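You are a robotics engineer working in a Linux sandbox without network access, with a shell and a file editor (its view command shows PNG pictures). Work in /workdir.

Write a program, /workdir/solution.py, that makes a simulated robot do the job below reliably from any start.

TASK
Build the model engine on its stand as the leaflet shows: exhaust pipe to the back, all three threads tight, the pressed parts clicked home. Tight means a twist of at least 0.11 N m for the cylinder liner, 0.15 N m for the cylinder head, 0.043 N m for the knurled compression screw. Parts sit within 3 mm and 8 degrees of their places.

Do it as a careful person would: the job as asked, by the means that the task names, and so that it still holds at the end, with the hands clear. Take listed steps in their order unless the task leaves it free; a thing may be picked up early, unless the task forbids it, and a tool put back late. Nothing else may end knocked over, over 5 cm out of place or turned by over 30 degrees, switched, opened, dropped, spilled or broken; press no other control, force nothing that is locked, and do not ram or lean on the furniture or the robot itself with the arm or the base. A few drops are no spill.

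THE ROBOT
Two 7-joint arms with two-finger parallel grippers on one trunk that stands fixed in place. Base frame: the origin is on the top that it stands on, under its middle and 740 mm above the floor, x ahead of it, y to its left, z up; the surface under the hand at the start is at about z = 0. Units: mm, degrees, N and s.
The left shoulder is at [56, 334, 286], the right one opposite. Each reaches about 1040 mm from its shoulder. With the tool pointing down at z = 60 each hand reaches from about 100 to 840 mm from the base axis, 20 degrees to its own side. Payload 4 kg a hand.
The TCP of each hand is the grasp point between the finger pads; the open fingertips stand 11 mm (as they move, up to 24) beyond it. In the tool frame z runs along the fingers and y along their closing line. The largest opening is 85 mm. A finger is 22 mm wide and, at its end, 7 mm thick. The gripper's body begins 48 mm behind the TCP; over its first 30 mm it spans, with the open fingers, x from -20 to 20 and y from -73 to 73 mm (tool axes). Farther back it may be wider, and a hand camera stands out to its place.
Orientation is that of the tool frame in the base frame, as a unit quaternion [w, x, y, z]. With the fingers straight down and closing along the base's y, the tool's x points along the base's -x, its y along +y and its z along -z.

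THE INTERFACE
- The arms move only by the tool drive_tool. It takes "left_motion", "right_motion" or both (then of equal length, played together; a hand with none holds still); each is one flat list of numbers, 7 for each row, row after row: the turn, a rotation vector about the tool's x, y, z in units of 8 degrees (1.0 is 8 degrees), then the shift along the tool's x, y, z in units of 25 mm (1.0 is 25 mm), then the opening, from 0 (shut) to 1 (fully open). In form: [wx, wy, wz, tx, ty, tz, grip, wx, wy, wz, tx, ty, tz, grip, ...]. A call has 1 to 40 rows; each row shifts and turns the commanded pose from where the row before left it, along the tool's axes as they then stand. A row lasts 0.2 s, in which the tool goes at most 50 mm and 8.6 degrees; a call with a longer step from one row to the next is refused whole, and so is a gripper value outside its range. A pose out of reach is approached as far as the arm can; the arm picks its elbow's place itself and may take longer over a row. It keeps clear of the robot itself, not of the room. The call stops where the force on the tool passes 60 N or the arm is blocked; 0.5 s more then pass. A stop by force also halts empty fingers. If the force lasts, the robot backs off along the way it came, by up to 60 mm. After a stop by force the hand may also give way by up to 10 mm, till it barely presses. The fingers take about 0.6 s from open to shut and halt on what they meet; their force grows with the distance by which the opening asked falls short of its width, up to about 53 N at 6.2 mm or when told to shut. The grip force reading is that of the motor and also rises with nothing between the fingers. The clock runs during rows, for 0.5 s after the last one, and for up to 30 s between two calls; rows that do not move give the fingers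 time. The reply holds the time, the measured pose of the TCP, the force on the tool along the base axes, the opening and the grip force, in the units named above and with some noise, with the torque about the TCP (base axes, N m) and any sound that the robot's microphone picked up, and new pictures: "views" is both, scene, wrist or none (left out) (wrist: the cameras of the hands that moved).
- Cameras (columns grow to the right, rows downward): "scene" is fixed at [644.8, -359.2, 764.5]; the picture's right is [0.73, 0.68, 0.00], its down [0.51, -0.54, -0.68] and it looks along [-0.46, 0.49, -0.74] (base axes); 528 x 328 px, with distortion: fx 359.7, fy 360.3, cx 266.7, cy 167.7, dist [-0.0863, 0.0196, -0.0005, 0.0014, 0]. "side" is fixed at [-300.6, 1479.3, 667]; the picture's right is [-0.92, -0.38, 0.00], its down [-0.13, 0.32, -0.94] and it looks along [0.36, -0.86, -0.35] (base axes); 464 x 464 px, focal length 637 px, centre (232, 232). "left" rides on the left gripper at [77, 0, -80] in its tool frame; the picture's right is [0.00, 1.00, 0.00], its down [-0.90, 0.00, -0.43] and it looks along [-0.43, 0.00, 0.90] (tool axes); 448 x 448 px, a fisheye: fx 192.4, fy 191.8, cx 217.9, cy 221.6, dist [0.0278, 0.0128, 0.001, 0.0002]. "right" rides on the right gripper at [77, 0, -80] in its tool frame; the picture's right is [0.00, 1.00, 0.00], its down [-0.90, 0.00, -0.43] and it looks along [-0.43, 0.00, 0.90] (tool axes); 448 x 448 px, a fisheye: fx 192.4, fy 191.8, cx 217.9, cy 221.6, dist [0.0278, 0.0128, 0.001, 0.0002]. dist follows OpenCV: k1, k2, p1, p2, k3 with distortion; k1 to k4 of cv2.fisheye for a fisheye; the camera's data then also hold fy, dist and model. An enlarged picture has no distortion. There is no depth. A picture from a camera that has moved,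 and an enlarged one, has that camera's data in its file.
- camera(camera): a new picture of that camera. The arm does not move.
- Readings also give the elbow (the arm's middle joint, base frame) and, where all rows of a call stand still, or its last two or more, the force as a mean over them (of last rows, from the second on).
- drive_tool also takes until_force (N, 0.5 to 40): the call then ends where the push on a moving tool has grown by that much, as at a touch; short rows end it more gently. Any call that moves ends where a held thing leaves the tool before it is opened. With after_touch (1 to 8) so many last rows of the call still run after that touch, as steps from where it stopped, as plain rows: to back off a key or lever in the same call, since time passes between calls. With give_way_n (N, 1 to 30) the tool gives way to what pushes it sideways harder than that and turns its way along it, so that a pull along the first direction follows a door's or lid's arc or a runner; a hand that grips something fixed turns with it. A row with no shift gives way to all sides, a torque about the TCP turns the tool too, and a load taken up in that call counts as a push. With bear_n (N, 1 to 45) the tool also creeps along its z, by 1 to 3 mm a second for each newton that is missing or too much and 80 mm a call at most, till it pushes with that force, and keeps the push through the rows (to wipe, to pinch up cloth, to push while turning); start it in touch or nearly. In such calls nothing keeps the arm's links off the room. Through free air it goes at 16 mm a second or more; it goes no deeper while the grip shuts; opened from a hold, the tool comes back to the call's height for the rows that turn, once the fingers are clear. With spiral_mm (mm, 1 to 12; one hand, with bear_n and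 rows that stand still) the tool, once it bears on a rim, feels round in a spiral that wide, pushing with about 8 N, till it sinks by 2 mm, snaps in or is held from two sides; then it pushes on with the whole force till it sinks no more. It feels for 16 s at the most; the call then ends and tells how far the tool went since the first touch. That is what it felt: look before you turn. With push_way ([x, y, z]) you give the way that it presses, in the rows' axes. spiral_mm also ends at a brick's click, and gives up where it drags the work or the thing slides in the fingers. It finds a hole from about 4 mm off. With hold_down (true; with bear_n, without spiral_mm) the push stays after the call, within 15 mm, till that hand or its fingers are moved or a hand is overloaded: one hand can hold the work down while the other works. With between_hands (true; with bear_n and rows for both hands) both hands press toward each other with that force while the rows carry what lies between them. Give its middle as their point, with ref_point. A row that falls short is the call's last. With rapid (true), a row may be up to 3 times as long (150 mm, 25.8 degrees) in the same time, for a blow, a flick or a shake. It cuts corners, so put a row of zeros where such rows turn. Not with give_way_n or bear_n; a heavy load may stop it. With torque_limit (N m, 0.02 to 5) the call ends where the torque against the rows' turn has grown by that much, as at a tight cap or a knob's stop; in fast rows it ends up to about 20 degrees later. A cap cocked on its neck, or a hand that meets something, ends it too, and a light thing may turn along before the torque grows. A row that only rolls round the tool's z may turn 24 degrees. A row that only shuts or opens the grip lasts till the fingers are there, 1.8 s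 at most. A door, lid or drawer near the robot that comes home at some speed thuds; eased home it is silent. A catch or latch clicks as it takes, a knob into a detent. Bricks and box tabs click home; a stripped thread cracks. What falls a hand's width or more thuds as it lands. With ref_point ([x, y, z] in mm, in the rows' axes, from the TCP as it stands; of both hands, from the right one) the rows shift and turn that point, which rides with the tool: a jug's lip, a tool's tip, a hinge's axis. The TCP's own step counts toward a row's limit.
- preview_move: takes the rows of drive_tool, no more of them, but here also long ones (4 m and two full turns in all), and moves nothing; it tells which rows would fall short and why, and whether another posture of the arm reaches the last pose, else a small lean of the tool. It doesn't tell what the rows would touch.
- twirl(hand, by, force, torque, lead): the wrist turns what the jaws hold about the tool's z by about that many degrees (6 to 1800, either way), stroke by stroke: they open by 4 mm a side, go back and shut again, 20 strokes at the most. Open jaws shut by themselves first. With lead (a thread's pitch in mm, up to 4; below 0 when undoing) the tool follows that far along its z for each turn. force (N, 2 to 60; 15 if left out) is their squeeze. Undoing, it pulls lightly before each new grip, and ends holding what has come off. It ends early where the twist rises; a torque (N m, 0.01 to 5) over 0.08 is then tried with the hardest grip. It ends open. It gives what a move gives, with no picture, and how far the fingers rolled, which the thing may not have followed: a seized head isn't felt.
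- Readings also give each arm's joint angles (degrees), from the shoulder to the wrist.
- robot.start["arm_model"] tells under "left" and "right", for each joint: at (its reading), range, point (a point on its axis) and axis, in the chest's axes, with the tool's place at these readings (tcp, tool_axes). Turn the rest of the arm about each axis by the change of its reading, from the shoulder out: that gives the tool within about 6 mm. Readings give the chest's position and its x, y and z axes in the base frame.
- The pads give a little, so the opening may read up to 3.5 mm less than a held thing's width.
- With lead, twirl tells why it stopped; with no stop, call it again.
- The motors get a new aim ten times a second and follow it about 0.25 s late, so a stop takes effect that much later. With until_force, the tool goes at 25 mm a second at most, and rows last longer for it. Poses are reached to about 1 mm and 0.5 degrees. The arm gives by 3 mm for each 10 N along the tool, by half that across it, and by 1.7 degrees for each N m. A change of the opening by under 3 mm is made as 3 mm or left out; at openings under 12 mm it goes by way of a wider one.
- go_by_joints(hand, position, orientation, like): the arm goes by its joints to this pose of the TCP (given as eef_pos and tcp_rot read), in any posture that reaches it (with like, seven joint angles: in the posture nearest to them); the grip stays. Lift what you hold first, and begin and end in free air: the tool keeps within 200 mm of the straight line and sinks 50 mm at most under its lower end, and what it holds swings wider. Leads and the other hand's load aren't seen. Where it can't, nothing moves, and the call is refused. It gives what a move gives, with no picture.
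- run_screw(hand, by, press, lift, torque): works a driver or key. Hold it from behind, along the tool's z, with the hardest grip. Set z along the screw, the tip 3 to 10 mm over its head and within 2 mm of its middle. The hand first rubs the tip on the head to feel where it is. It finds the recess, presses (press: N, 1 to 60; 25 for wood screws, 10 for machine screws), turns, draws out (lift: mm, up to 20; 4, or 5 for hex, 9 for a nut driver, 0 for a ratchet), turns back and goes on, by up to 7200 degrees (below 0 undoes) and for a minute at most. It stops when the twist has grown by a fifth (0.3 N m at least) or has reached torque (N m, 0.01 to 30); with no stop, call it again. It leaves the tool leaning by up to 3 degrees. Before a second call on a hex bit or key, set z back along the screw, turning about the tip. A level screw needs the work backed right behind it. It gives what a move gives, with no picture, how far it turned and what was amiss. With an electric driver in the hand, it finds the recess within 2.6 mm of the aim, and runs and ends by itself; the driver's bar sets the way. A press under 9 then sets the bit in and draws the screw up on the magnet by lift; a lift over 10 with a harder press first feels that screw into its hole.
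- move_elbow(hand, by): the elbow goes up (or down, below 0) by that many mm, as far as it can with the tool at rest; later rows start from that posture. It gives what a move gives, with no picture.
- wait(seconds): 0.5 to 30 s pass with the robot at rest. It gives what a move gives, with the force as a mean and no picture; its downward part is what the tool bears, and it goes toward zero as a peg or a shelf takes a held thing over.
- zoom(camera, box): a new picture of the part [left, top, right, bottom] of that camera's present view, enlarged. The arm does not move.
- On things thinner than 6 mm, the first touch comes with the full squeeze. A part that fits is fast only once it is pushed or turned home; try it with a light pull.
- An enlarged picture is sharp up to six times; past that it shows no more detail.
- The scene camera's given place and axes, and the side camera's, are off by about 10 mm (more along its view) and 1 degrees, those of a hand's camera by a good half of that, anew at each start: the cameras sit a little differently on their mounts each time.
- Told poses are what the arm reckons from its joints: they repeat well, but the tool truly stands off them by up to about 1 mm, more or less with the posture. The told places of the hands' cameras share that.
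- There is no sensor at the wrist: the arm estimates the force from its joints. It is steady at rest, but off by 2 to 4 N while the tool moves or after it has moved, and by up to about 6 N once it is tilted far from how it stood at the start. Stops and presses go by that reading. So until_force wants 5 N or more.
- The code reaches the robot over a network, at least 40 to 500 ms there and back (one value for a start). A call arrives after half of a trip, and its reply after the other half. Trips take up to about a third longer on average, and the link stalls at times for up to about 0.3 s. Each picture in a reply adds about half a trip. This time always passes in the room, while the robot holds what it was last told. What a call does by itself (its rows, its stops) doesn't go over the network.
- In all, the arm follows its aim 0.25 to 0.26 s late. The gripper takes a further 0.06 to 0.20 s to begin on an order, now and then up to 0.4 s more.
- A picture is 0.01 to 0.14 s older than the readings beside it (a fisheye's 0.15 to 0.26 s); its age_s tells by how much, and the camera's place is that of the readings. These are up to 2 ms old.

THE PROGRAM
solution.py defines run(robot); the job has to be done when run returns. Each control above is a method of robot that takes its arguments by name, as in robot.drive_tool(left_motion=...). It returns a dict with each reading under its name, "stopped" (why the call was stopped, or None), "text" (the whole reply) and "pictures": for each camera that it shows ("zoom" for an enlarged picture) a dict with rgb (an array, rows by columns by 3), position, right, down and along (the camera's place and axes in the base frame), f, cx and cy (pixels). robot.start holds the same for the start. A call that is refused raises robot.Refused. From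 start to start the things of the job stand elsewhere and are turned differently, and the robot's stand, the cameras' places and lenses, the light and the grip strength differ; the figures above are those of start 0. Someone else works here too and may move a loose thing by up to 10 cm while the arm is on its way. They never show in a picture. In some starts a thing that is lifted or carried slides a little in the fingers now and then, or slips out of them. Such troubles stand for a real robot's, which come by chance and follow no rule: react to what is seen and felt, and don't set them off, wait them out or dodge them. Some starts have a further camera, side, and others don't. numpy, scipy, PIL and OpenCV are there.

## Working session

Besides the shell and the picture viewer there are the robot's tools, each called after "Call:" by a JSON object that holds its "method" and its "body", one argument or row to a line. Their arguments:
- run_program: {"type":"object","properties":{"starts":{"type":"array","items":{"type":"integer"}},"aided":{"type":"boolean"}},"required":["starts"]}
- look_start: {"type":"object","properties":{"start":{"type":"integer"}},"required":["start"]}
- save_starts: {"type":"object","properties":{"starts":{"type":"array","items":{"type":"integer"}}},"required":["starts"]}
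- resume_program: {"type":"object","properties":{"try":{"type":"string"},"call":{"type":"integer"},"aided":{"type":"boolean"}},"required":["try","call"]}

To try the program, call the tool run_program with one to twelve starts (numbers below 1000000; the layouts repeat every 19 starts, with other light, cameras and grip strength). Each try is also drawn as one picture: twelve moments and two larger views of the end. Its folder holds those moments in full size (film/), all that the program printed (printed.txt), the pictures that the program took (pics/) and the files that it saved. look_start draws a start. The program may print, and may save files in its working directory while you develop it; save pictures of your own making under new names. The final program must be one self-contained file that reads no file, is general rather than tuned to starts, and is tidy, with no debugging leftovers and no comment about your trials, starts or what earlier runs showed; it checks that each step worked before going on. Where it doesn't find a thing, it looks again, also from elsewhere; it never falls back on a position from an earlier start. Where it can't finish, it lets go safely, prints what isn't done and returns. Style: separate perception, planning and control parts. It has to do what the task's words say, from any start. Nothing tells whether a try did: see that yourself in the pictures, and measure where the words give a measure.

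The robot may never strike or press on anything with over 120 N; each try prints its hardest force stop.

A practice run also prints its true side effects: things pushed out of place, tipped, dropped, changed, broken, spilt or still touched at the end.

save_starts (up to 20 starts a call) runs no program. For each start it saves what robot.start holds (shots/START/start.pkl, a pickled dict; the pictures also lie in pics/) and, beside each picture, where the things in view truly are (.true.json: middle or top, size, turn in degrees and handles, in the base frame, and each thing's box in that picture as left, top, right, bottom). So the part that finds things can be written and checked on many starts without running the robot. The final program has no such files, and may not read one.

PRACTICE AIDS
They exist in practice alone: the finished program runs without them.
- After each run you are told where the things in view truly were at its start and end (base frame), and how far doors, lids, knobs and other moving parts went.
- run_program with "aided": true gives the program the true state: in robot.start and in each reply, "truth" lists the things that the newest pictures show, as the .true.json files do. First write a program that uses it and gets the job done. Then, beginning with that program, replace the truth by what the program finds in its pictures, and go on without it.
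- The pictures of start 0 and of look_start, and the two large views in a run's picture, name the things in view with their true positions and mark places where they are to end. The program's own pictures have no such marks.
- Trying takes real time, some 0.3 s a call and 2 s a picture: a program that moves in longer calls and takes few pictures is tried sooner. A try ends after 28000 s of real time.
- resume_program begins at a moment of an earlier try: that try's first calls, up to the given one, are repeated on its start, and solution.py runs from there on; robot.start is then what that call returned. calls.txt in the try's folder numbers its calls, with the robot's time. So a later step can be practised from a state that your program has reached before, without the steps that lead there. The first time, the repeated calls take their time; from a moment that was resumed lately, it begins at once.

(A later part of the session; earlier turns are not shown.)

```bash
cd /workdir/dev; cat a_geom.py kin.py space.py parts.py scene.py
```

```text
import copy

import cv2
import numpy as np
from scipy.optimize import least_squares, linear_sum_assignment
from scipy.spatial.transform import Rotation

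# ----------------------------------------------------------------------------
# Geometry (mm, degrees)
# ----------------------------------------------------------------------------

X, Y, Z = np.eye(3)
DOWN = np.diag([-1.0, 1.0, -1.0])


def unit(v):
    v = np.asarray(v, float)
    return v / np.maximum(np.linalg.norm(v, axis=-1, keepdims=True), 1e-12)


def turn(axis, degrees):
    return Rotation.from_rotvec(unit(axis) * np.radians(degrees)).as_matrix()


def from_rotvec(v):
    return Rotation.from_rotvec(v).as_matrix()


def to_rotvec(R):
    return Rotation.from_matrix(R).as_rotvec()


def from_quat(q):
    return Rotation.from_quat([q[1], q[2], q[3], q[0]]).as_matrix()


def to_quat(R):
    x, y, z, w = Rotation.from_matrix(R).as_quat()
    return [float(w), float(x), float(y), float(z)]


def angle_between(a, b):
    return float(np.degrees(np.arccos(np.clip(unit(a) @ unit(b), -1, 1))))


def wrap(degrees, period=360.0):
    return (degrees + period / 2) % period - period / 2


def heading(v):
    return float(np.degrees(np.arctan2(v[1], v[0])))


def frame_about(axis):
    """A rotation whose z is the given axis."""
    z = unit(axis)
    x = unit(np.cross(Y if abs(z[1]) < 0.9 else X, z))
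    return np.column_stack([x, np.cross(z, x), z])


def slanted(bearing, tilt):
    return turn(Z, bearing) @ turn(Y, tilt) @ Z


def tool_frame(yaw, pitch=0.0):
    """Fingers down; a positive pitch swings them toward the camera's side."""
    return turn(Z, yaw) @ turn(Y, pitch) @ DOWN


# ----------------------------------------------------------------------------
# The robot's build, and solids to keep clear of
# ----------------------------------------------------------------------------

class Chain:
    """Forward and inverse kinematics of one arm, for many postures at once."""

    def __init__(self, start, hand):
        model = start["arm_model"][hand]
        axes = np.array(start["chest axes"], float).T
        origin = np.array(start["chest position"], float)
        self.at = np.array(model["at"], float)
        self.low, self.high = np.array(model["range"], float).T
        self.points = np.array(model["point"], float) @ axes.T + origin
        self.axes = unit(np.array(model["axis"], float) @ axes.T)
        self.tcp = axes @ np.array(model["tcp"], float) + origin
        self.rot = axes @ np.array(model["tool_axes"], float).T
        self.base = self.points[0]
        self.spin = np.sign(self.axes[0][2])
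        tip = self.forward(np.array([[0.0, 30, 0, 90, 0, 60, 0]]))[0][0] - self.base
        self.zero_heading = heading(tip)

    def forward(self, q):
        n = len(q)
        R = np.tile(np.eye(3), (n, 1, 1))
        t = np.zeros((n, 3))
        points, axes = np.empty((n, 7, 3)), np.empty((n, 7, 3))
        for i in range(7):
            points[:, i] = R @ self.points[i] + t
            axes[:, i] = R @ self.axes[i]
            R = R @ from_rotvec(np.radians(q[:, i:i + 1] - self.at[i]) * self.axes[i])
            t = points[:, i] - R @ self.points[i]
        return R @ self.tcp + t, R @ self.rot, points, axes

    def refine(self, p, R, q, rounds=8):
        """Newton steps on all joints but the third, which sets the elbow's swing."""
        q = q.copy()
        free = [0, 1, 3, 4, 5, 6]
        for _ in range(rounds):
            tcp, rot, points, axes = self.forward(q)
            error = np.hstack([(p - tcp) / 300, to_rotvec(R @ rot.transpose(0, 2, 1))])
            J = np.concatenate([np.cross(axes, tcp[:, None] - points) / 300, axes], axis=2)[:, free]
            normal = J @ J.transpose(0, 2, 1) + 1e-3 * np.eye(6)
            step = np.linalg.solve(normal, J @ error[:, :, None])[:, :, 0]
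            step *= np.minimum(1, 0.6 / (np.abs(step).max(axis=1, keepdims=True) + 1e-9))
            q[:, free] += np.degrees(step)
        return q, np.linalg.norm(error, axis=1) < 0.01

    def inverse(self, p, R, swing=0.0):
        """Elbow-up postures for tool poses, and whether each was found."""
        n = len(p)
        wrist = p - R[:, :, 2] * np.linalg.norm(self.points[5] - self.tcp)
        reach = wrist - [self.base[0], self.base[1], self.points[1][2]]
        upper = np.linalg.norm(self.points[3] - self.points[1])
        fore = np.linalg.norm(self.points[5] - self.points[3])
        d = np.clip(np.linalg.norm(reach, axis=1), 1.0, upper + fore - 5)
        inner = np.arccos(np.clip((upper ** 2 + fore ** 2 - d ** 2) / (2 * upper * fore), -1, 1))
        lift = np.arccos(np.clip((upper ** 2 + d ** 2 - fore ** 2) / (2 * upper * d), -1, 1))
        q = np.zeros((n, 7))
        q[:, 0] = wrap(self.spin * (np.degrees(np.arctan2(reach[:, 1], reach[:, 0])) - self.zero_heading))
        q[:, 1] = np.degrees(np.arctan2(np.hypot(reach[:, 0], reach[:, 1]), reach[:, 2]) - lift)
        q[:, 2] = swing
        q[:, 3] = 180 - np.degrees(inner)
        q[:, 5] = 1.0
        _, _, _, axes = self.forward(q)
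        _, rot, points, _ = self.forward(q * [1, 1, 1, 1, 0, 0, 0])
        along = rot[:, :, 2]
        q[:, 5] = np.degrees(np.arccos(np.clip(np.sum(along * R[:, :, 2], axis=1), -1, 1)))
        hinge = unit(np.cross(along, R[:, :, 2]))
        q[:, 4] = signed_angle(axes[:, 5], hinge, axes[:, 4])
        _, rot, _, axes = self.forward(q)
        q[:, 6] = signed_angle(rot[:, :, 0], R[:, :, 0], axes[:, 6])
        q, found = self.refine(p, R, q)
        return wrap(q), found


def signed_angle(a, b, about):
    return np.degrees(np.arctan2(np.sum(np.cross(a, b) * about, axis=-1), np.sum(a * b, axis=-1)))


CAMERA_AT = np.array([77.0, 0.0, -80.0])
CAMERA_AXES = np.array([[0, -0.9026, -0.4305], [1, 0, 0], [0, -0.4305, 0.9026]])
FULL_OPENING = 85.0


def fingertip(width):
    """How far the fingertips stand beyond the TCP at this opening."""
    return min(24.0, 11.0 + np.sqrt(57.2 ** 2 - (width / 2 - 4.9) ** 2) - 43.1)


def hand_spheres(width):
    """Rows of x, y, z, radius in the tool frame that cover the hand and its camera."""
    tip, half = fingertip(width), width / 2
    rows = []
    for side in (-1, 1):
        for z in np.arange(tip - 0.5, tip - 38, -6.0):
            for x in (-10.5, -5, 0, 5, 10.5):
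                rows += [(x, side * (half + y), z, 0.5) for y in (0.5, 7.0 + max(0, tip - z - 20) / 3)]
        elbow = 62 + width * 0.02
        for x in (-6, 6):
            rows += [(x, side * (half + 9), tip - 43, 9), (x, side * (half + 21), tip - 43, 9)]
            for t in (0.0, 0.33, 0.66, 1.0):
                rows.append((x * 1.7, side * (half + 8 + t * (5 - half)), (tip - 47) * (1 - t) - 72 * t, 10))
                rows.append((x, side * ((half + 22) * (1 - t) + (elbow - 7) * t), (tip - 45) * (1 - t) - 84 * t, 10))
    rows += [(x, y, -58, 10) for x in (-10, 10) for y in (-22, 0, 22)]
    rows += [(0, 0, -100, 39), (0, 0, -125, 46), (0, 0, -155, 47)]
    rows += [(x, y, z, 15) for x, z in ((55, -104), (78, -92), (85, -103)) for y in (-6, 6)]
    rows += [(58, y, z, 20) for y in (-28, 0, 28) for z in (-138, -158)]
    rows += [(x, y, z, 10) for x in (-40, -56) for y in (-14, 14) for z in (-84, -104)]
    return np.array(rows, float)


def arm_spheres(points):
    """Spheres along the upper arm, forearm and wrist, from joint points (..., 7, 3)."""
    t = np.linspace(0, 1, 7)[:, None]
    links = [points[..., None, a, :] * (1 - t) + points[..., None, b, :] * t for a, b in ((1, 3), (3, 5), (5, 6))]
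    return np.concatenate(links, axis=-2)


ARM_RADIUS = 52.0


class Box:
    def __init__(self, centre, size, rot=None):
        self.centre, self.half = np.array(centre, float), np.array(size, float) / 2
        self.rot = np.eye(3) if rot is None else rot

    def distance(self, points):
        d = np.abs((points - self.centre) @ self.rot) - self.half
        return np.linalg.norm(np.maximum(d, 0), axis=-1) + np.minimum(d.max(axis=-1), 0)

    def corners(self, margin=0.0):
        signs = np.array([[x, y, z] for x in (-1, 1) for y in (-1, 1) for z in (-1, 1)])
        return self.centre + (signs * (self.half + margin)) @ self.rot.T


class Cylinder:
    def __init__(self, start, end, radius):
        start, end = np.array(start, float), np.array(end, float)
        self.centre, self.axis = (start + end) / 2, unit(end - start)
        self.half, self.radius = np.linalg.norm(end - start) / 2, radius

    def distance(self, points):
        v = points - self.centre
        along = v @ self.axis
        a = np.abs(along) - self.half
        r = np.sqrt(np.maximum(np.sum(v * v, axis=-1) - along ** 2, 0)) - self.radius
        return np.hypot(np.maximum(a, 0), np.maximum(r, 0)) + np.minimum(np.maximum(a, r), 0)

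    def corners(self, margin=0.0):
        angle = np.radians(np.arange(0, 360, 30))
        around = np.column_stack([np.cos(angle), np.sin(angle), 0 * angle]) @ frame_about(self.axis).T
        ends = [self.centre + side * (self.half + margin) * self.axis for side in (-1, 1)]
        return np.vstack([end + (self.radius + margin) * around for end in ends])


def distance_to(solids, points):
    """The distance of each point from the nearest solid, as far as that is under 100 mm."""
    nearest = np.full(points.shape[:-1], 100.0)
    low, high = points.reshape(-1, 3).min(axis=0), points.reshape(-1, 3).max(axis=0)
    for solid in solids:
        if solid.distance((low + high) / 2) < np.linalg.norm(high - low) / 2 + 100:
            nearest = np.minimum(nearest, solid.distance(points))
    return nearest


# ----------------------------------------------------------------------------
# The kit: its parts, the stand and the leaflet's steps
# ----------------------------------------------------------------------------

class Part:
    """A part of the kit. The pads may hold it between the heights of the band; for fitting it, the fingertips
    come down to the hold. Seen from above, its colours fill a spot: from an inner to an outer radius, ending
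    before a third one, at a height. A part with no top and no foot is even."""

    def __init__(self, name, shape, width, band, hold, colours, spot, squeeze=7.0, even=False):
        self.name, self.shape, self.width, self.band, self.hold = name, shape, width, band, hold
        self.colours, self.spot, self.squeeze, self.even = colours, spot, squeeze, even


LINER = Part("cylinder liner", Shape([
    (10.3, 0, .7), (12.4, 0, 1), (12.4, 6, .3), (18.4, 6, .7), (18.4, 10.1, .7), (12.6, 10.1, .5), (12.6, 44.2, .7),
    (12.6, 51.8, 1), (11.1, 51.8, .5)]),
    25.2, (16, 50), 30, {"steel": 1}, (0, 13, 31, 22))
RING = Part("exhaust ring", Shape([
    (13.3, 1.1, .4), (14.1, 0, .7), (20.8, 0, 1), (20.8, 12, 1), (14.1, 12, .7), (13.3, 10.9, .4)], rod=(15, 46, 4.5, 6)),
    41.6, (0, 12), 3, {"steel": 1, "white": 1}, (14, 20, 24, 10), even=True)
JACKET = Part("finned jacket", Shape([
    (13.1, 1.1, .5), (14, 0, .7), (22, 0, 1), (22, 21.8, 1), (14, 21.8, .7), (13.1, 20.7, .5)]),
    44, (0, 22), 5, {"red": 1}, (0, 20, 28, 15), even=True)
PISTON = Part("contra piston", Shape([
    (0, 0, 0), (9.4, 0, .3), (10.5, .9, .7), (10.5, 14.1, .7), (9.6, 15.1, 1), (0, 15.1, 0)]),
    21, (1, 14), 9, {"brass": 1}, (0, 8, 15, 12), even=True)
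HEAD = Part("cylinder head", Shape([
    (3.4, 10, 0), (12.9, 10, 0), (12.9, 1, .5), (14, 0, .7), (20.9, 0, 1), (21, 20.2, .2), (20.7, 22.8, 1),
    (4.3, 22.8, .8), (3.4, 21.8, .8)]),
    42, (0, 23), 6, {"black": 1}, (0, 14, 28, 20))
SCREW = Part("compression screw", Shape([
    (0, 0, 0), (3, 0, .7), (3, 16, 0), (8.1, 16, .3), (8.1, 27.8, 1), (0, 27.8, 0)], rod=(-15, 15, 1.2, 23.8)),
    16.2, (16, 28), 18, {"steel": 0.7, "white": 0.7, "wood": 1.5}, (0, 11, 17, 19))
VENTURI = Part("venturi", Shape([
    (0, 0, 0), (4.1, 0, .5), (4.85, .6, .7), (4.85, 8, .5), (7.9, 8.1, 1), (7.9, 25.7, .7), (7.5, 25.9, .6),
    (4.4, 23.5, .6), (4.4, 15, 0), (0, 15, 0)]),
    15.8, (8, 26), 13, {"blue": 1}, (0, 7, 16, 11))
FILTER = Part("air filter", Shape([
    (0, 7, 0), (8.4, 7, .7), (8.4, .6, .4), (8.9, 0, .4), (11.9, 0, 1), (12, 6.8, 1), (12, 18.2, .4), (10, 22.1, 1),
    (0, 24, 0)]),
    24, (0, 18), 4, {"green": 1}, (0, 11, 19, 16), squeeze=5.0)
TANK = Part("fuel tank", Shape([
    (0, 0, 0), (19, 0, 0), (20, 1.1, 1), (20, 43.9, .3), (17.1, 48.8, .7), (8, 49.1, .3), (8, 58.1, .4), (7.2, 58.9, .5),
    (0, 58.9, 0)]),
    40, (1, 44), 24, {"white": 1}, (0, 17, 34, 40), squeeze=3.0)
CAP = Part("tank cap", Shape([
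    (0, 9, 0), (8.3, 9, .5), (8.3, .8, .5), (9.1, 0, .5), (11.2, 0, .4), (11.5, .7, .7), (11.5, 8.1, .6),
    (11.5, 13.1, .7), (10.6, 14.3, .7), (0, 14.3, 0)]),
    23, (0, 13), 3, {"yellow": 1}, (0, 9, 17, 12), squeeze=3.0)


class Stand:
    """The stand with the crankcase. Its centre is under the plate's middle, x leads to the back
    and y to the propeller shaft."""

    BORE, INTAKE, CRADLE = np.array([[0, 10.3, 68.4], [0, 58.3, 60.1], [0, -64.2, 26.2]])
    SIZE, PLATE = np.array([97.4, 196.8]), 12.6
    axis = Z

    def __init__(self, centre, yaw):
        self.centre, self.yaw, self.rot = np.array(centre, float), yaw, turn(Z, yaw)
        self.score = self.fit = 0.0

    def at(self, point):
        return self.centre + np.asarray(point, float) @ self.rot.T

    def moved(self, step):
        return Stand(self.centre + step[:3] * [1, 1, 0], self.yaw + np.degrees(step[5]))

    def edges(self, view=None, with_rod=False):
        corners = np.array([[-1, -1], [1, -1], [1, 1], [-1, 1], [-1, -1]]) * self.SIZE / 2
        lines = [segment([*a, self.PLATE], [*b, self.PLATE], 3.5) for a, b in zip(corners, corners[1:])]
        for (x, y, z), radii in ((self.BORE, (17.3, 13.9)), (self.INTAKE, (8.4, 5.6)), (self.CRADLE, (24.0, 20.5)),
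                                 (self.BORE + 18.5 * Z, (9.2,))):
            lines += [circle(radius, z, (x, y), 1.7) for radius in radii]
        for x, y, z in ((32.9, 25.1, 35.8), (32.2, 17.6, 39.6)):
            for side in (-1, 1):
                lines.append(segment([side * x, 10.4 - y, z], [side * x, 10.4 + y, z], 2))
                lines += [segment([side * x, 10.4 + end, z], [side * (x - 10), 10.4 + end, z], 1.4) for end in (-y, y)]
        points, tangents = joined(lines)
        return self.at(points), tangents @ self.rot.T, np.ones(len(points))

    def solids(self):
        posts = [Cylinder(self.at(top * [1, 1, 0]), self.at(top), radius) for top, radius in
                 ((self.BORE, 19), (self.BORE + 20 * Z, 10), (self.INTAKE, 9), (self.CRADLE, 24.5))]
        boxes = [Box(self.at([0, 0, 6.5]), [100, 200, 13], self.rot), Box(self.at([0, 10, 21]), [68, 52, 42], self.rot)]
        return posts + boxes + [Cylinder(self.at(start), self.at(end), radius) for start, end, radius in (
            ([0, -16, 38], [0, 33, 38], 21), ([0, 33, 38], [0, 110, 38], 15), ([0, 58, 49], [46, 58, 49], 5))]


class Step:
    """A step of the leaflet: a part, what it goes onto, and where its foot ends on the stand. The part meets
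    its host at the entry and comes to lie at the rest, both over that end; then it is made fast."""

    def __init__(self, part, host, foot, entry, rest, fastening=None):
        self.part, self.host, self.foot = part, host, foot
        self.entry, self.rest, self.fastening = entry, rest, fastening
        self.seated_under = rest + min(3.0, (entry - rest) / 2)

    def goal(self, stand, yaw=0.0, rise=0.0):
        shape = self.part.shape
        return Pose(shape, stand.at(self.foot + (rise + shape.length / 2) * Z), turn(Z, yaw))

    def goals(self, stand):
        """The poses in which the part may be let go; only the exhaust pipe has to point a certain way."""
        return [self.goal(stand, stand.yaw + yaw, self.rest) for yaw in ((0,) if self.part is RING else range(0, 360, 15))]

    def misfit(self, pose, stand):
        """How far a part is beside and over its end."""
        error = pose.centre - self.goal(stand).centre
        return np.linalg.norm(error[:2]), error[2]

    def is_seated(self, pose, stand):
        beside, over = self.misfit(pose, stand)
        return beside < 4 + pose.tilt / 5 and -3 < over < self.seated_under and pose.tilt < 12

    def is_home(self, pose, stand):
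        beside, over = self.misfit(pose, stand)
        return beside < 2.8 and abs(over) < 2.6 and pose.tilt < 6


STEPS = (
    Step(LINER, "stand", Stand.BORE - 6.2 * Z, 25.0, 3.0, "thread"),
    Step(RING, LINER, Stand.BORE + 3.8 * Z, 41.7, 0.0),
    Step(JACKET, LINER, Stand.BORE + 15.8 * Z, 29.7, 0.0),
    Step(PISTON, LINER, Stand.BORE + 37.6 * Z, 8.0, 1.5, "click"),
    Step(HEAD, LINER, Stand.BORE + 38.0 * Z, 7.6, 3.0, "thread"),
    Step(SCREW, HEAD, Stand.BORE + 52.8 * Z, 8.2, 3.0, "knurl"),
    Step(VENTURI, "stand", Stand.INTAKE - 8.0 * Z, 8.0, 1.6, "click"),
    Step(FILTER, VENTURI, Stand.INTAKE + 11.9 * Z, 6.0, 1.0, "click"),
    Step(TANK, "stand", Stand.CRADLE - 14.0 * Z, 14.0, 0.0),
    Step(CAP, TANK, Stand.CRADLE + 36.8 * Z, 8.0, 2.0, "click"),
)
KIT = [step.part for step in STEPS]


def calibrate(hand, views, stand):
    """Finds the stand and the true seat of the hand's camera together, and returns the stand."""
    def state(x):
        hand.mount = x[:3], from_rotvec(np.radians(x[3:6]))
        return Stand(stand.centre + [x[6], x[7], 0], stand.yaw + x[8])

    def errors(x):
        points = state(x).edges()[0]
        gaps = [np.sum((view.project(points) - found) * normals, axis=1) * weight
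                for view, (found, normals, weight) in zip(views, matches)]
        return np.concatenate(gaps + [x * [.2, .2, .15, 2, 2, 2, .05, .05, .3]])

    x, offsets = np.zeros(9), square_grid(40, 2)
    for reach, sliding in ((2.5, True), (2.5, True), (2.5, False), (2, False), (1.5, False), (1.2, False)):
        points, tangents, _ = state(x).edges()
        matches = []
        for view in views:
            pixels, normals, seen = view.trace(points, tangents)
            if sliding:
                pixels = pixels + offsets[np.argmax(view.support(pixels, normals, offsets, 2.0) @ seen)]
            found, strength = view.snap(pixels, normals, reach)
            matches.append((found, normals, np.sqrt(strength) * (seen > 0)))
        x = least_squares(errors, x, loss="soft_l1" if sliding else "cauchy", f_scale=0.5 * reach, max_nfev=12).x
    return rate(state(x), views)


class Scene:
    """What is known of the table: fixed things, the stand, and where the parts are, exactly or roughly."""

    def __init__(self, start):
        self.trunk = [Cylinder([0, 0, 0], [0, 0, 65], 55), Box([-15, 0, 62], [180, 60, 125]),
                      Cylinder([0, 0, 100], [-200, 0, 1000], 22)]
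        self.fixed = {"table": Box([300, 0, -50], [3000, 3000, 100]), "unseen": Box([450, 0, 110], [600, 1400, 220])}
        for hand in ("left", "right"):
            base = Chain(start, hand).base * [1, 1, 0]
            self.fixed[hand] = Cylinder(base, base + 330 * Z, 55)
        self.stand = self.board = None
        self.poses, self.rough, self.mounted = {}, {}, set()

    def solids(self, without=()):
        solids = self.trunk + [solid for name, solid in self.fixed.items() if name not in without]
        return solids + self.things(without)

    def things(self, without=()):
        """The solids of the stand and of the parts."""
        solids = self.stand.solids() if self.stand and "stand" not in without else []
        for part in KIT:
            if part in self.poses and part not in without:
                solids += self.poses[part].solids()
            elif part in self.rough and part not in without:
                reach = part.shape.reach
                solids.append(Cylinder(self.rough[part] - reach * Z, self.rough[part] + min(reach, 30) * Z, reach + 2))
        return solids

    def screens(self):
        """The fixed things that hide the table's top."""
        return self.trunk + [self.fixed[name] for name in ("left", "right", "leaflet", "holder") if name in self.fixed]

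    def place_of(self, part):
        return self.poses[part].centre if part in self.poses else self.rough.get(part)

    def forget(self, part):
        self.poses.pop(part, None)
        self.rough.pop(part, None)
        self.mounted.discard(part)

    def move_stand(self, stand):
        for part in self.mounted:
            self.poses[part] = self.poses[part].seen_from(self.stand.centre, self.stand.rot).carried(stand.centre, stand.rot)
        self.stand = stand

    def level_at(self, point):
        """The height of the top under a point."""
        return BOARD_SIZE[2] * float(self.board.distance(np.append(point[:2], self.board.centre[2])) < 0)

    def free_spots(self, part, near):
        """Places on the board with room around them, the handiest first."""
        board = self.board
        grid = square_grid(max(board.half), 15.0)
        grid = grid[(np.abs(grid) < board.half[:2] - 32).all(axis=1)]
        spots = board.centre + np.column_stack([grid, np.full(len(grid), board.half[2])]) @ board.rot.T
        room = distance_to(self.solids((part, "table", "board")), spots + 10 * Z)
        cost = np.linalg.norm(spots - near, axis=1) / 250 + 90 / room.clip(1, 85)
        for hand in ("left", "right"):
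            cost += np.maximum(0, 290 - self.fixed[hand].distance(spots)) / 60
        chosen = []
        for i in np.argsort(cost):
            if room[i] > part.shape.reach + 8 and all(np.linalg.norm(spots[i] - spot) > 55 for spot in chosen):
                chosen.append(spots[i])
        return chosen
```

```bash
cd /workdir/dev; cat plan.py plan2.py grip.py
```

```text
# ----------------------------------------------------------------------------
# Planning: postures, ways and places to look from
# ----------------------------------------------------------------------------

TALLEST_PART = 72.0


class NoWay(Exception):
    """A step that cannot be done as things stand."""


class Lost(Exception):
    """A part is not where it was expected, or no longer in the hand."""


class Planner:
    """Finds postures and ways for one arm that keep clear of the scene and of the other arm at rest."""

    def __init__(self, name, chain, scene):
        self.name, self.chain, self.scene = name, chain, scene
        self.other, self.other_solids = None, []

    def postures(self, p, R):
        """For each tool pose the best posture, and its cost (inf where there is none)."""
        best, best_cost = np.zeros((len(p), 7)), np.full(len(p), np.inf)
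        for swing in (0.0, 30.0, -30.0):
            todo = np.flatnonzero(best_cost > 0.6)
            if not len(todo):
                break
            q, found = self.chain.inverse(p[todo], R[todo], swing)
            room = np.minimum(q - self.chain.low, self.chain.high - q)
            cost = abs(swing) / 100 + np.sum(np.maximum(0, 1 - room / 20) ** 2, axis=1)
            cost += np.maximum(0, 1 - np.abs(q[:, 5]) / 30) ** 2 + np.maximum(0, 1 - q[:, 3] / 35) ** 2
            cost[~found | (room.min(axis=1) < 4)] = np.inf
            better = cost < best_cost[todo]
            best[todo[better]], best_cost[todo[better]] = q[better], cost[better]
        return best, best_cost

    def solids(self, without=()):
        return self.scene.solids(without) + self.other_solids

    def hand_room(self, p, R, spheres, without=()):
        """The least distance of the hand's spheres from the scene, for each tool pose."""
        points = np.einsum("nij,mj->nmi", R, spheres[:, :3]) + p[:, None]
        return (distance_to(self.solids(without), points) - spheres[:, 3]).min(axis=1)

    def arm_room(self, q):
        """The least distance of the links from the scene, and of the forearm from its own column."""
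        tcp, rot, joints, _ = self.chain.forward(q)
        links = arm_spheres(joints)[:, 2:]
        room = distance_to(self.solids((self.name,)), links).min(axis=1) - ARM_RADIUS
        column = Cylinder(self.chain.base * [1, 1, 0], self.chain.points[1] + 50 * Z, 60)
        return np.minimum(room, column.distance(links[:, 9:]).min(axis=1) - ARM_RADIUS)

    def room(self, q, spheres):
        """The room that the whole arm has on its way, where it also keeps over any part that was moved unseen."""
        tcp, rot, _, _ = self.chain.forward(q)
        lowest = tcp[:, 2] + (rot[:, 2] @ spheres[:, :3].T - spheres[:, 3]).min(axis=1)
        return np.min([self.hand_room(tcp, rot, spheres), self.arm_room(q), lowest - TALLEST_PART], axis=0)

    def is_free(self, a, b, spheres, margin):
        """Whether the straight way between two postures keeps its distance."""
        q = a + np.linspace(0, 1, 3 + int(np.abs(b - a).max() / 3))[:, None] * (b - a)
        room = self.room(q, spheres)
        tcp = self.chain.forward(q)[0]
        moved = np.radians(np.abs(b - a).max()) * 120 * np.linspace(0, 1, len(q))
        from_start = np.maximum(np.linalg.norm(tcp - tcp[0], axis=1), moved)
        from_end = np.maximum(np.linalg.norm(tcp - tcp[-1], axis=1), moved[::-1])
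        need = np.minimum(margin, np.minimum(room[0] - 3 + from_start / 10, room[-1] - 3 + from_end / 10))
        return bool((room >= need).all())

    def straightened(self, a, b, height):
        """Five postures from a to b with the tool on a straight line, at least so high; None for those out of reach."""
        t = np.linspace(0, 1, 5)[:, None]
        tcp, rot, _, _ = self.chain.forward(a + t * (b - a))
        line = np.maximum(tcp[0] + t * (tcp[-1] - tcp[0]), [-np.inf, -np.inf, height])
        q, found = self.chain.refine(line, rot, a + t * (b - a), 12)
        found &= ((q > self.chain.low + 2) & (q < self.chain.high - 2)).all(axis=1)
        return [posture if good else None for posture, good in zip(q, found)]

    def effort(self, legs):
        """Short, low ways with few stops take the least."""
        t = np.linspace(0, 1, 7)[:, None]
        tcp = self.chain.forward(np.vstack([u + t * (v - u) for u, v in legs]))[0]
        return np.linalg.norm(np.diff(tcp, axis=0), axis=1).sum() + tcp[:, 2].max() + 35 * len(legs)

    def route(self, a, b, spheres):
        """Postures to pass through on the way from a to b."""
        if np.abs(b - a).max() < 0.5:
            return []
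        options = [[]]
        for height in (0, 160, 210, 280, 360):
            up, first, middle, last, down = self.straightened(a, b, height)
            options += [[up], [middle], [down], [up, down], [up, middle, down], [up, first, middle, last, down]]
            options += [[up, np.array([via[0], 10, 0, 85, 0, 80, via[6]]), down] for via in (a, (a + b) / 2, b)]
        ways = sorted(([(u, v) for u, v in zip([a] + stops, stops + [b]) if np.abs(u - v).max() > 0.01]
                       for stops in options if all(q is not None for q in stops)), key=self.effort)
        for margin in (20, 8):
            for legs in ways:
                if all(self.is_free(u, v, spheres, margin) for u, v in legs):
                    return [q for u, v in legs for q in self.subdivide(u, v)]
        stops = self.explore(a, b, spheres)
        return [q for u, v in zip(stops, stops[1:]) for q in self.subdivide(u, v)]

    def explore(self, a, b, spheres):
        """Grows a tree of free ways from either end until the two can be joined."""
        random = np.random.default_rng(0)
        trees = [[[a]], [[b]]]
        for attempt in range(400):
            own, other = trees[attempt % 2], trees[1 - attempt % 2]
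            aim = (a + b) / 2 + random.normal(0, 1, 7) * [30, 25, 25, 25, 60, 40, 60] - [0, 20, 0, 10, 0, 0, 0]
            way = min(own, key=lambda way: np.linalg.norm(way[-1] - aim))
            q = np.clip(way[-1] + (aim - way[-1]) * random.uniform(0.15, 0.8), self.chain.low + 5, self.chain.high - 5)
            if self.is_free(way[-1], q, spheres, 8):
                own.append(way + [q])
                rest = min(other, key=lambda way: np.linalg.norm(way[-1] - q))
                if self.is_free(q, rest[-1], spheres, 8):
                    return (own[-1] + rest[::-1])[::1 - 2 * (attempt % 2)]
        raise NoWay("no free way for the arm")

    def subdivide(self, a, b):
        """Splits a leg until each piece keeps the tool near its straight line."""
        t = np.linspace(0, 1, 9)[:, None]
        tcp = self.chain.forward(a + t * (b - a))[0]
        stray = np.linalg.norm(tcp - (tcp[0] + t * (tcp[-1] - tcp[0])), axis=1).max()
        if stray < 70 and tcp[:, 2].min() > min(tcp[0, 2], tcp[-1, 2]) - 25:
            return [b]
        return self.subdivide(a, (a + b) / 2) + self.subdivide((a + b) / 2, b)


def choose_view(hand, target, radius, distance, toward, screens=()):
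    """A posture that puts the hand's camera near the given direction from a target, looking at it past the fingers."""
    planner, side = hand.planner, frame_about(toward)
    leans = [np.zeros(3)] + [side @ [np.cos(a), np.sin(a), 0] * 0.24 for a in np.radians([0, 90, 180, 270])]
    best_ray = turn(X, max(0.0, np.degrees(radius / distance) - 8)) @ Z
    poses, costs = [], []
    for lean in leans:
        for reach in (distance, distance + 55):
            place = target + unit(unit(toward) + lean) * reach
            sight = target + np.linspace(0.2, 1, 25)[:, None] * (place - target)
            for yaw in range(0, 360, 30) if distance_to(screens, sight).min() > 8 else ():
                for pitch in (-20, -5, 10, 25):
                    R = tool_frame(yaw, pitch)
                    ray = unit((target - place) @ R @ CAMERA_AXES)
                    if angle_between(ray, Z) < 46 - np.degrees(radius / distance) and ray[1] < best_ray[1] + 0.06:
                        poses.append((place - R @ CAMERA_AT, R))
                        costs.append(np.linalg.norm(lean) * 3 + (reach - distance) / 90 + angle_between(ray, best_ray) / 90)
    if not poses:
        return None
    p, R = np.array([pose[0] for pose in poses]), np.array([pose[1] for pose in poses])
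    q, cost = planner.postures(p, R)
    cost += np.array(costs) + np.abs(q - hand.q).max(axis=1) / 200
    order = [i for i in np.argsort(cost) if np.isfinite(cost[i])]
    for first in range(0, len(order), 12):
        batch = order[first:first + 12]
        free = planner.room(q[batch], hand.spheres()) > 15
        if free.any():
            return q[batch[int(np.argmax(free))]]
    return None


def calibration_postures(hand, stand):
    """Postures that show the stand in different parts of the picture, with the hand turned differently."""
    side, postures = np.sign(hand.chain.base[1]), []
    for yaw, pitch, place in ((180, 10, (-60, -20, 250)), (90 * side, 10, (0, 0, 200)), (20 * side, 25, (75, -20, 260)),
                              (20 * side, 25, (-75, -20, 260)), (30 * side, -20, (0, 0, 230)),
                              (-70 * side, 5, (0, -40, 210))):
        R = np.array([tool_frame(yaw + extra, pitch) for extra in (0, 25, -25, 50, -50)])
        q, cost = hand.planner.postures(stand.at([0, 0, 45]) - R @ (CAMERA_AT + CAMERA_AXES @ place), R)
        postures += list(q[np.isfinite(cost) & (hand.planner.room(q, hand.spheres()) > 20)][:1])
    return postures


# ----------------------------------------------------------------------------
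# Planning: grips and places to set a part down
# ----------------------------------------------------------------------------

HOVER, SIGHT = 80.0, 70.0
PAD_HALF_WIDTH, PAD_LENGTH = 11.0, 34.0


class Grip:
    """A tool pose that takes a part. The lean is the angle between the tool and the part's axis."""

    def __init__(self, part, pose, p, R, lean, cost):
        self.part, self.pose, self.p, self.R, self.lean, self.cost = part, pose, p, R, lean, cost
        self.held = pose.seen_from(p, R)
        self.hand = self.opening = self.posture = None


def tool_for(held, goal):
    """The tool pose that brings a part, held so, to the goal."""
    R = goal.rot @ held.rot.T
    return goal.centre - R @ held.centre, R


def load_spheres(held):
    """Spheres that cover a part in the hand."""
    angle = np.radians(np.arange(0, 360, 30))
    around = np.column_stack([np.cos(angle), np.sin(angle), 0 * angle]) @ held.rot.T
    points = [held.at(height) + (radius - 1) * around for radius, low, high in held.shape.drums if high - low > 2
              for height in np.linspace(low + 1, high - 1, 2 + int((high - low) / 14))]
    rows = [np.column_stack([np.vstack(points), np.ones(12 * len(points))])]
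    if held.shape.rod:
        start, end, radius, height = held.shape.rod
        rows += [[*(held.at(height) + x * held.rot[:, 0]), radius] for x in np.linspace(start, end, 6)]
    return np.vstack(rows)


def azimuths(part, pose):
    """Frames about the part's axis, one for each closing line that is worth a try."""
    if part.shape.rod:
        return [pose.rot @ turn(Z, angle) for angle in (0, 180, 15, -15, 165, -165)]
    base = turn(Z, heading(pose.axis)) @ turn(Y, pose.tilt)
    frames = [base @ turn(Z, angle) for angle in range(0, 360, 15)]
    return [frame for frame in frames if abs(frame[2, 1]) < 0.45]


def straight_grips(part, pose):
    """Grips along the part's axis, from its top."""
    grips = []
    for extra in (0, 3, 6):
        if part.hold + extra <= part.band[1] - 4 and pose.tilt < 58:
            p = pose.at(part.hold + extra + fingertip(part.width))
            grips += [Grip(part, pose, p, frame @ DOWN, 0.0, extra / 6 + abs(frame[2, 1]))
                      for frame in azimuths(part, pose)]
    return grips


def pad_places(part, lean):
    """Places of the part's middle between the pads, as tool x and z, and how surely each holds it."""
    x, z = square_grid(30, 1.0).T
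    z = z + fingertip(part.width) - 10
    along = np.array([np.sin(np.radians(lean)), -np.cos(np.radians(lean))])
    heights = np.arange(part.band[0] + 0.25, part.band[1], 0.5) - part.shape.length / 2
    lengths = []
    for off in (-1.8, 1.8):
        u = x[:, None] + heights * along[0] - off * along[1]
        v = fingertip(part.width) - (z[:, None] + heights * along[1] + off * along[0])
        lengths.append(0.5 * np.sum((np.abs(u) < PAD_HALF_WIDTH) & (v > 0) & (v < PAD_LENGTH), axis=1))
    sureness = np.minimum(np.minimum(*lengths), 16.0) - 0.03 * np.hypot(x, z - fingertip(part.width) + 6)
    lowest = (fingertip(part.width) - z) * along[1] - x * along[0] - PAD_HALF_WIDTH * abs(along[0]) + part.shape.length / 2
    for radius, _, high in part.shape.drums:
        if radius > part.width / 2 + 1:
            sureness[lowest - PAD_LENGTH * max(0, along[1]) < high + 3] = 0
    return np.column_stack([x, 0 * x, z])[sureness > 3], sureness[sureness > 3]


def tip_heights(part, places, R, middle_height):
    """How high the fingertips' lowest corner is when the part's middle is at that height."""
    corners = np.array([[x, y * (part.width / 2 + 10), fingertip(part.width)] for x in (-11, 11) for y in (-1, 1)])
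    return middle_height + (corners @ R[2]).min() - places @ R[2]


def turning_grips(part, pose, lying):
    """Grips with which the part can be set down standing, or else lying, on a flat top."""
    grips = []
    rest_height = part.shape.radius if lying else part.shape.length / 2
    for lean in range(-150, 151, 5):
        pitch = rest_pitch(lean, lying)
        frames = [frame @ turn(Y, lean) @ DOWN for frame in azimuths(part, pose)]
        frames = [R for R in frames if R[2, 2] < -0.48 and R[2, 0] > -0.75]
        if not frames or not -48 <= pitch <= 61:
            continue
        places, sureness = pad_places(part, lean)
        spare = tip_heights(part, places, tool_frame(0, pitch), rest_height)
        for R in frames:
            room = np.minimum(spare, tip_heights(part, places, R, pose.centre[2] - pose.bottom()))
            for least in (2.0, 4.0, 8.0):
                if (room >= least).any():
                    best = np.argmax(np.where(room >= least, sureness, -1))
                    cost = 6 / sureness[best] + 1 / least + 2 * abs(R[2, 1]) + (pitch / 90) ** 2 + (1 + R[2, 2]) * 0.8
                    grips.append(Grip(part, pose, pose.centre - R @ places[best], R, lean, cost))
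    return grips


def rest_pitch(lean, lying):
    return lean - np.copysign(90, lean) if lying else lean


def reachable(hand, p, R, spheres, without, least, hover=HOVER):
    """For tool poses that are come to from above: the postures over them, and their costs (inf if barred)."""
    planner, rises = hand.planner, (0.0, 12.0, 30.0, 55.0, hover)
    room = np.min([planner.hand_room(p + rise * Z, R, spheres, without) for rise in rises], axis=0)
    cost, above = np.full(len(p), np.inf), np.zeros((len(p), 7))
    free = np.flatnonzero(room >= least)
    if len(free):
        q, strain = planner.postures(p[free], R[free])
        above[free], found = hand.chain.refine(p[free] + rises[-1] * Z, R[free], q)
        inside = ((above[free] > hand.chain.low + 4) & (above[free] < hand.chain.high - 4)).all(axis=1)
        clear = np.minimum(planner.arm_room(q), planner.arm_room(above[free])) > 12
        wide = np.min([planner.hand_room(p[free] + rise * Z, R[free], spheres[spheres[:, 2] < -20], without)
                       for rise in (rises[0], rises[-1])], axis=0)
        cost[free] = np.where(found & inside & clear & (wide > 4), strain + 0.8 / room[free].clip(0.5) + 5 / wide.clip(1), np.inf)
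    return above, cost


def feasible(grips, hand, limit=160):
    """Those of the grips that the hand can take, the best first."""
    found = []
    grips = sorted(grips, key=lambda grip: grip.cost)
    for first in range(0, len(grips), limit):
        batch = grips[first:first + limit]
        part, own = batch[0].part, batch[0].pose.solids()
        p, R = np.array([grip.p for grip in batch]), np.array([grip.R for grip in batch])
        shut = hand_spheres(part.width + 2)
        barred = (distance_to(own, np.einsum("nij,mj->nmi", R, shut[:, :3]) + p[:, None]) - shut[:, 3]).min(axis=1) < 0
        for play, penalty in ((14, 0.0), (7, 0.4)):
            todo = np.flatnonzero(~barred)
            if not len(todo):
                break
            spheres = np.vstack([hand_spheres(part.width), hand_spheres(part.width + play)])
            above, cost = reachable(hand, p[todo], R[todo], spheres, (part,), 1.2)
            for i, posture, extra in zip(todo, above, cost):
                if np.isfinite(extra):
                    grip = copy.copy(batch[i])
                    grip.hand, grip.opening, grip.posture = hand, part.width + play, posture
                    grip.cost += extra + penalty
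                    found.append(grip)
                    barred[i] = True
        if len(found) >= 12:
            break
    return sorted(found, key=lambda grip: grip.cost)


def goal_costs(hand, part, held, goals, hover=HOVER):
    """For poses that a held part might be brought to: the postures over them and their costs."""
    tools = [tool_for(held, goal) for goal in goals]
    p, R = np.array([tool[0] for tool in tools]), np.array([tool[1] for tool in tools])
    spheres = np.vstack([hand_spheres(part.width), hand_spheres(part.width + 9)])
    above, cost = reachable(hand, p, R, spheres, (part,), 0.8, hover)
    return above, cost + (above[:, 6] / 200) ** 2 + np.abs(above - hand.q).sum(axis=1) / 400


def best_goal(hand, part, held, goals, hover=HOVER, extra=0.0):
    above, cost = goal_costs(hand, part, held, goals, hover)
    best = int(np.argmin(cost + extra))
    return goals[best], above[best], (cost + extra)[best]


def best_approach(hands, p, R, opening, without, roll=None):
    """Of several tool poses for an empty hand the best: the hand, the pose and the posture over it."""
    p = np.broadcast_to(p, (len(R), 3))
    for hand in hands:
        above, cost = reachable(hand, p, R, hand_spheres(opening), without, 0.8, 60.0)
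        cost += np.abs(above - hand.q).max(axis=1) / 300 if roll is None else np.abs(above[:, 6] - roll) / 100
        best = cost.argmin()
        if np.isfinite(cost[best]):
            return hand, p[best], R[best], above[best]
    raise NoWay("neither hand can get at the engine")


def onward_costs(hands, part, goals):
    """How well a part that was laid down in each of these poses could then be stood up."""
    grips = sorted(turning_grips(part, goals[0], False), key=lambda grip: grip.cost)
    samples = [next((grip for grip in grips if grip.lean * side > 0), None) for side in (-1, 1)]
    return np.min([goal_costs(hand, part, grip.held, goals)[1] for hand in hands for grip in samples if grip], axis=0)


def rest_poses(held, spot, lying):
    """The poses, one for each heading of the hand, in which a held part rests on a spot."""
    lean = np.degrees(np.arctan2(held.axis[0], -held.axis[2]))
    height = held.shape.radius if lying else held.shape.length / 2
    return [Pose(held.shape, spot + height * Z, tool_frame(yaw, rest_pitch(lean, lying)) @ held.rot)
            for yaw in range(0, 360, 20)]


def plan_rest(hand, part, held, near, lying):
    """Where to set a held part down: its pose, the posture over that and the cost; None if there is no place."""
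    for rank, spot in enumerate(hand.planner.scene.free_spots(part, near)[:6]):
        goals = rest_poses(held, spot, lying)
        onward = onward_costs((hand, hand.planner.other), part, goals) if lying else 0.0
        goal, posture, cost = best_goal(hand, part, held, goals, extra=onward)
        if np.isfinite(cost):
            return goal, posture, cost + 0.3 * rank
    return None


def plan_any_rest(hand, near):
    """A place to put the held part as it hangs in the hand."""
    load = hand.load()
    for spot in hand.planner.scene.free_spots(hand.part, near):
        goal = Pose(load.shape, spot + (load.centre[2] - load.bottom()) * Z, load.rot)
        p, R = tool_for(hand.held, goal)
        posture, cost = hand.planner.postures((p + HOVER * Z)[None], R[None])
        if np.isfinite(cost[0]):
            return goal, posture[0], cost[0]
    raise NoWay("there is no place to put the %s" % hand.part.name)


def plan_fitting(hands, step, pose, stand):
    """A grip with which the part can go straight to its place, or None. The first hand is preferred.
    The screw cannot be stood up on its tip, so it may be taken at a slant."""
    part, options = step.part, []
    grips = straight_grips(part, pose)
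    if part is SCREW and not grips:
        grips = [grip for grip in turning_grips(part, pose, False) if abs(grip.lean) <= 60]
    for rank, hand in enumerate(hands):
        for grip in feasible(grips, hand)[:6]:
            cost = best_goal(hand, part, grip.held, step.goals(stand), step.entry + SIGHT)[2]
            if np.isfinite(cost):
                options.append((grip.cost + cost + 0.8 * rank, grip))
    return min(options, key=lambda option: option[0])[1] if options else None


def plan_turning(hands, part, pose):
    """A grip with which to stand the part up in the open, or else to lay it down, and which of the two it is."""
    for lying in (False, True):
        grips = turning_grips(part, pose, lying) + ([] if lying else straight_grips(part, pose))
        options = []
        for rank, hand in enumerate(hands):
            best_by_lean = {}
            for grip in feasible(grips, hand):
                best_by_lean.setdefault(grip.lean, grip)
            for grip in list(best_by_lean.values())[:4]:
                rest = plan_rest(hand, part, grip.held, pose.centre, lying)
                if rest:
                    options.append((grip.cost + rest[2] + 0.6 * rank, grip))
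        if options:
            return min(options, key=lambda option: option[0])[1], lying
    raise NoWay("there is no way to take hold of the %s" % part.name)
```

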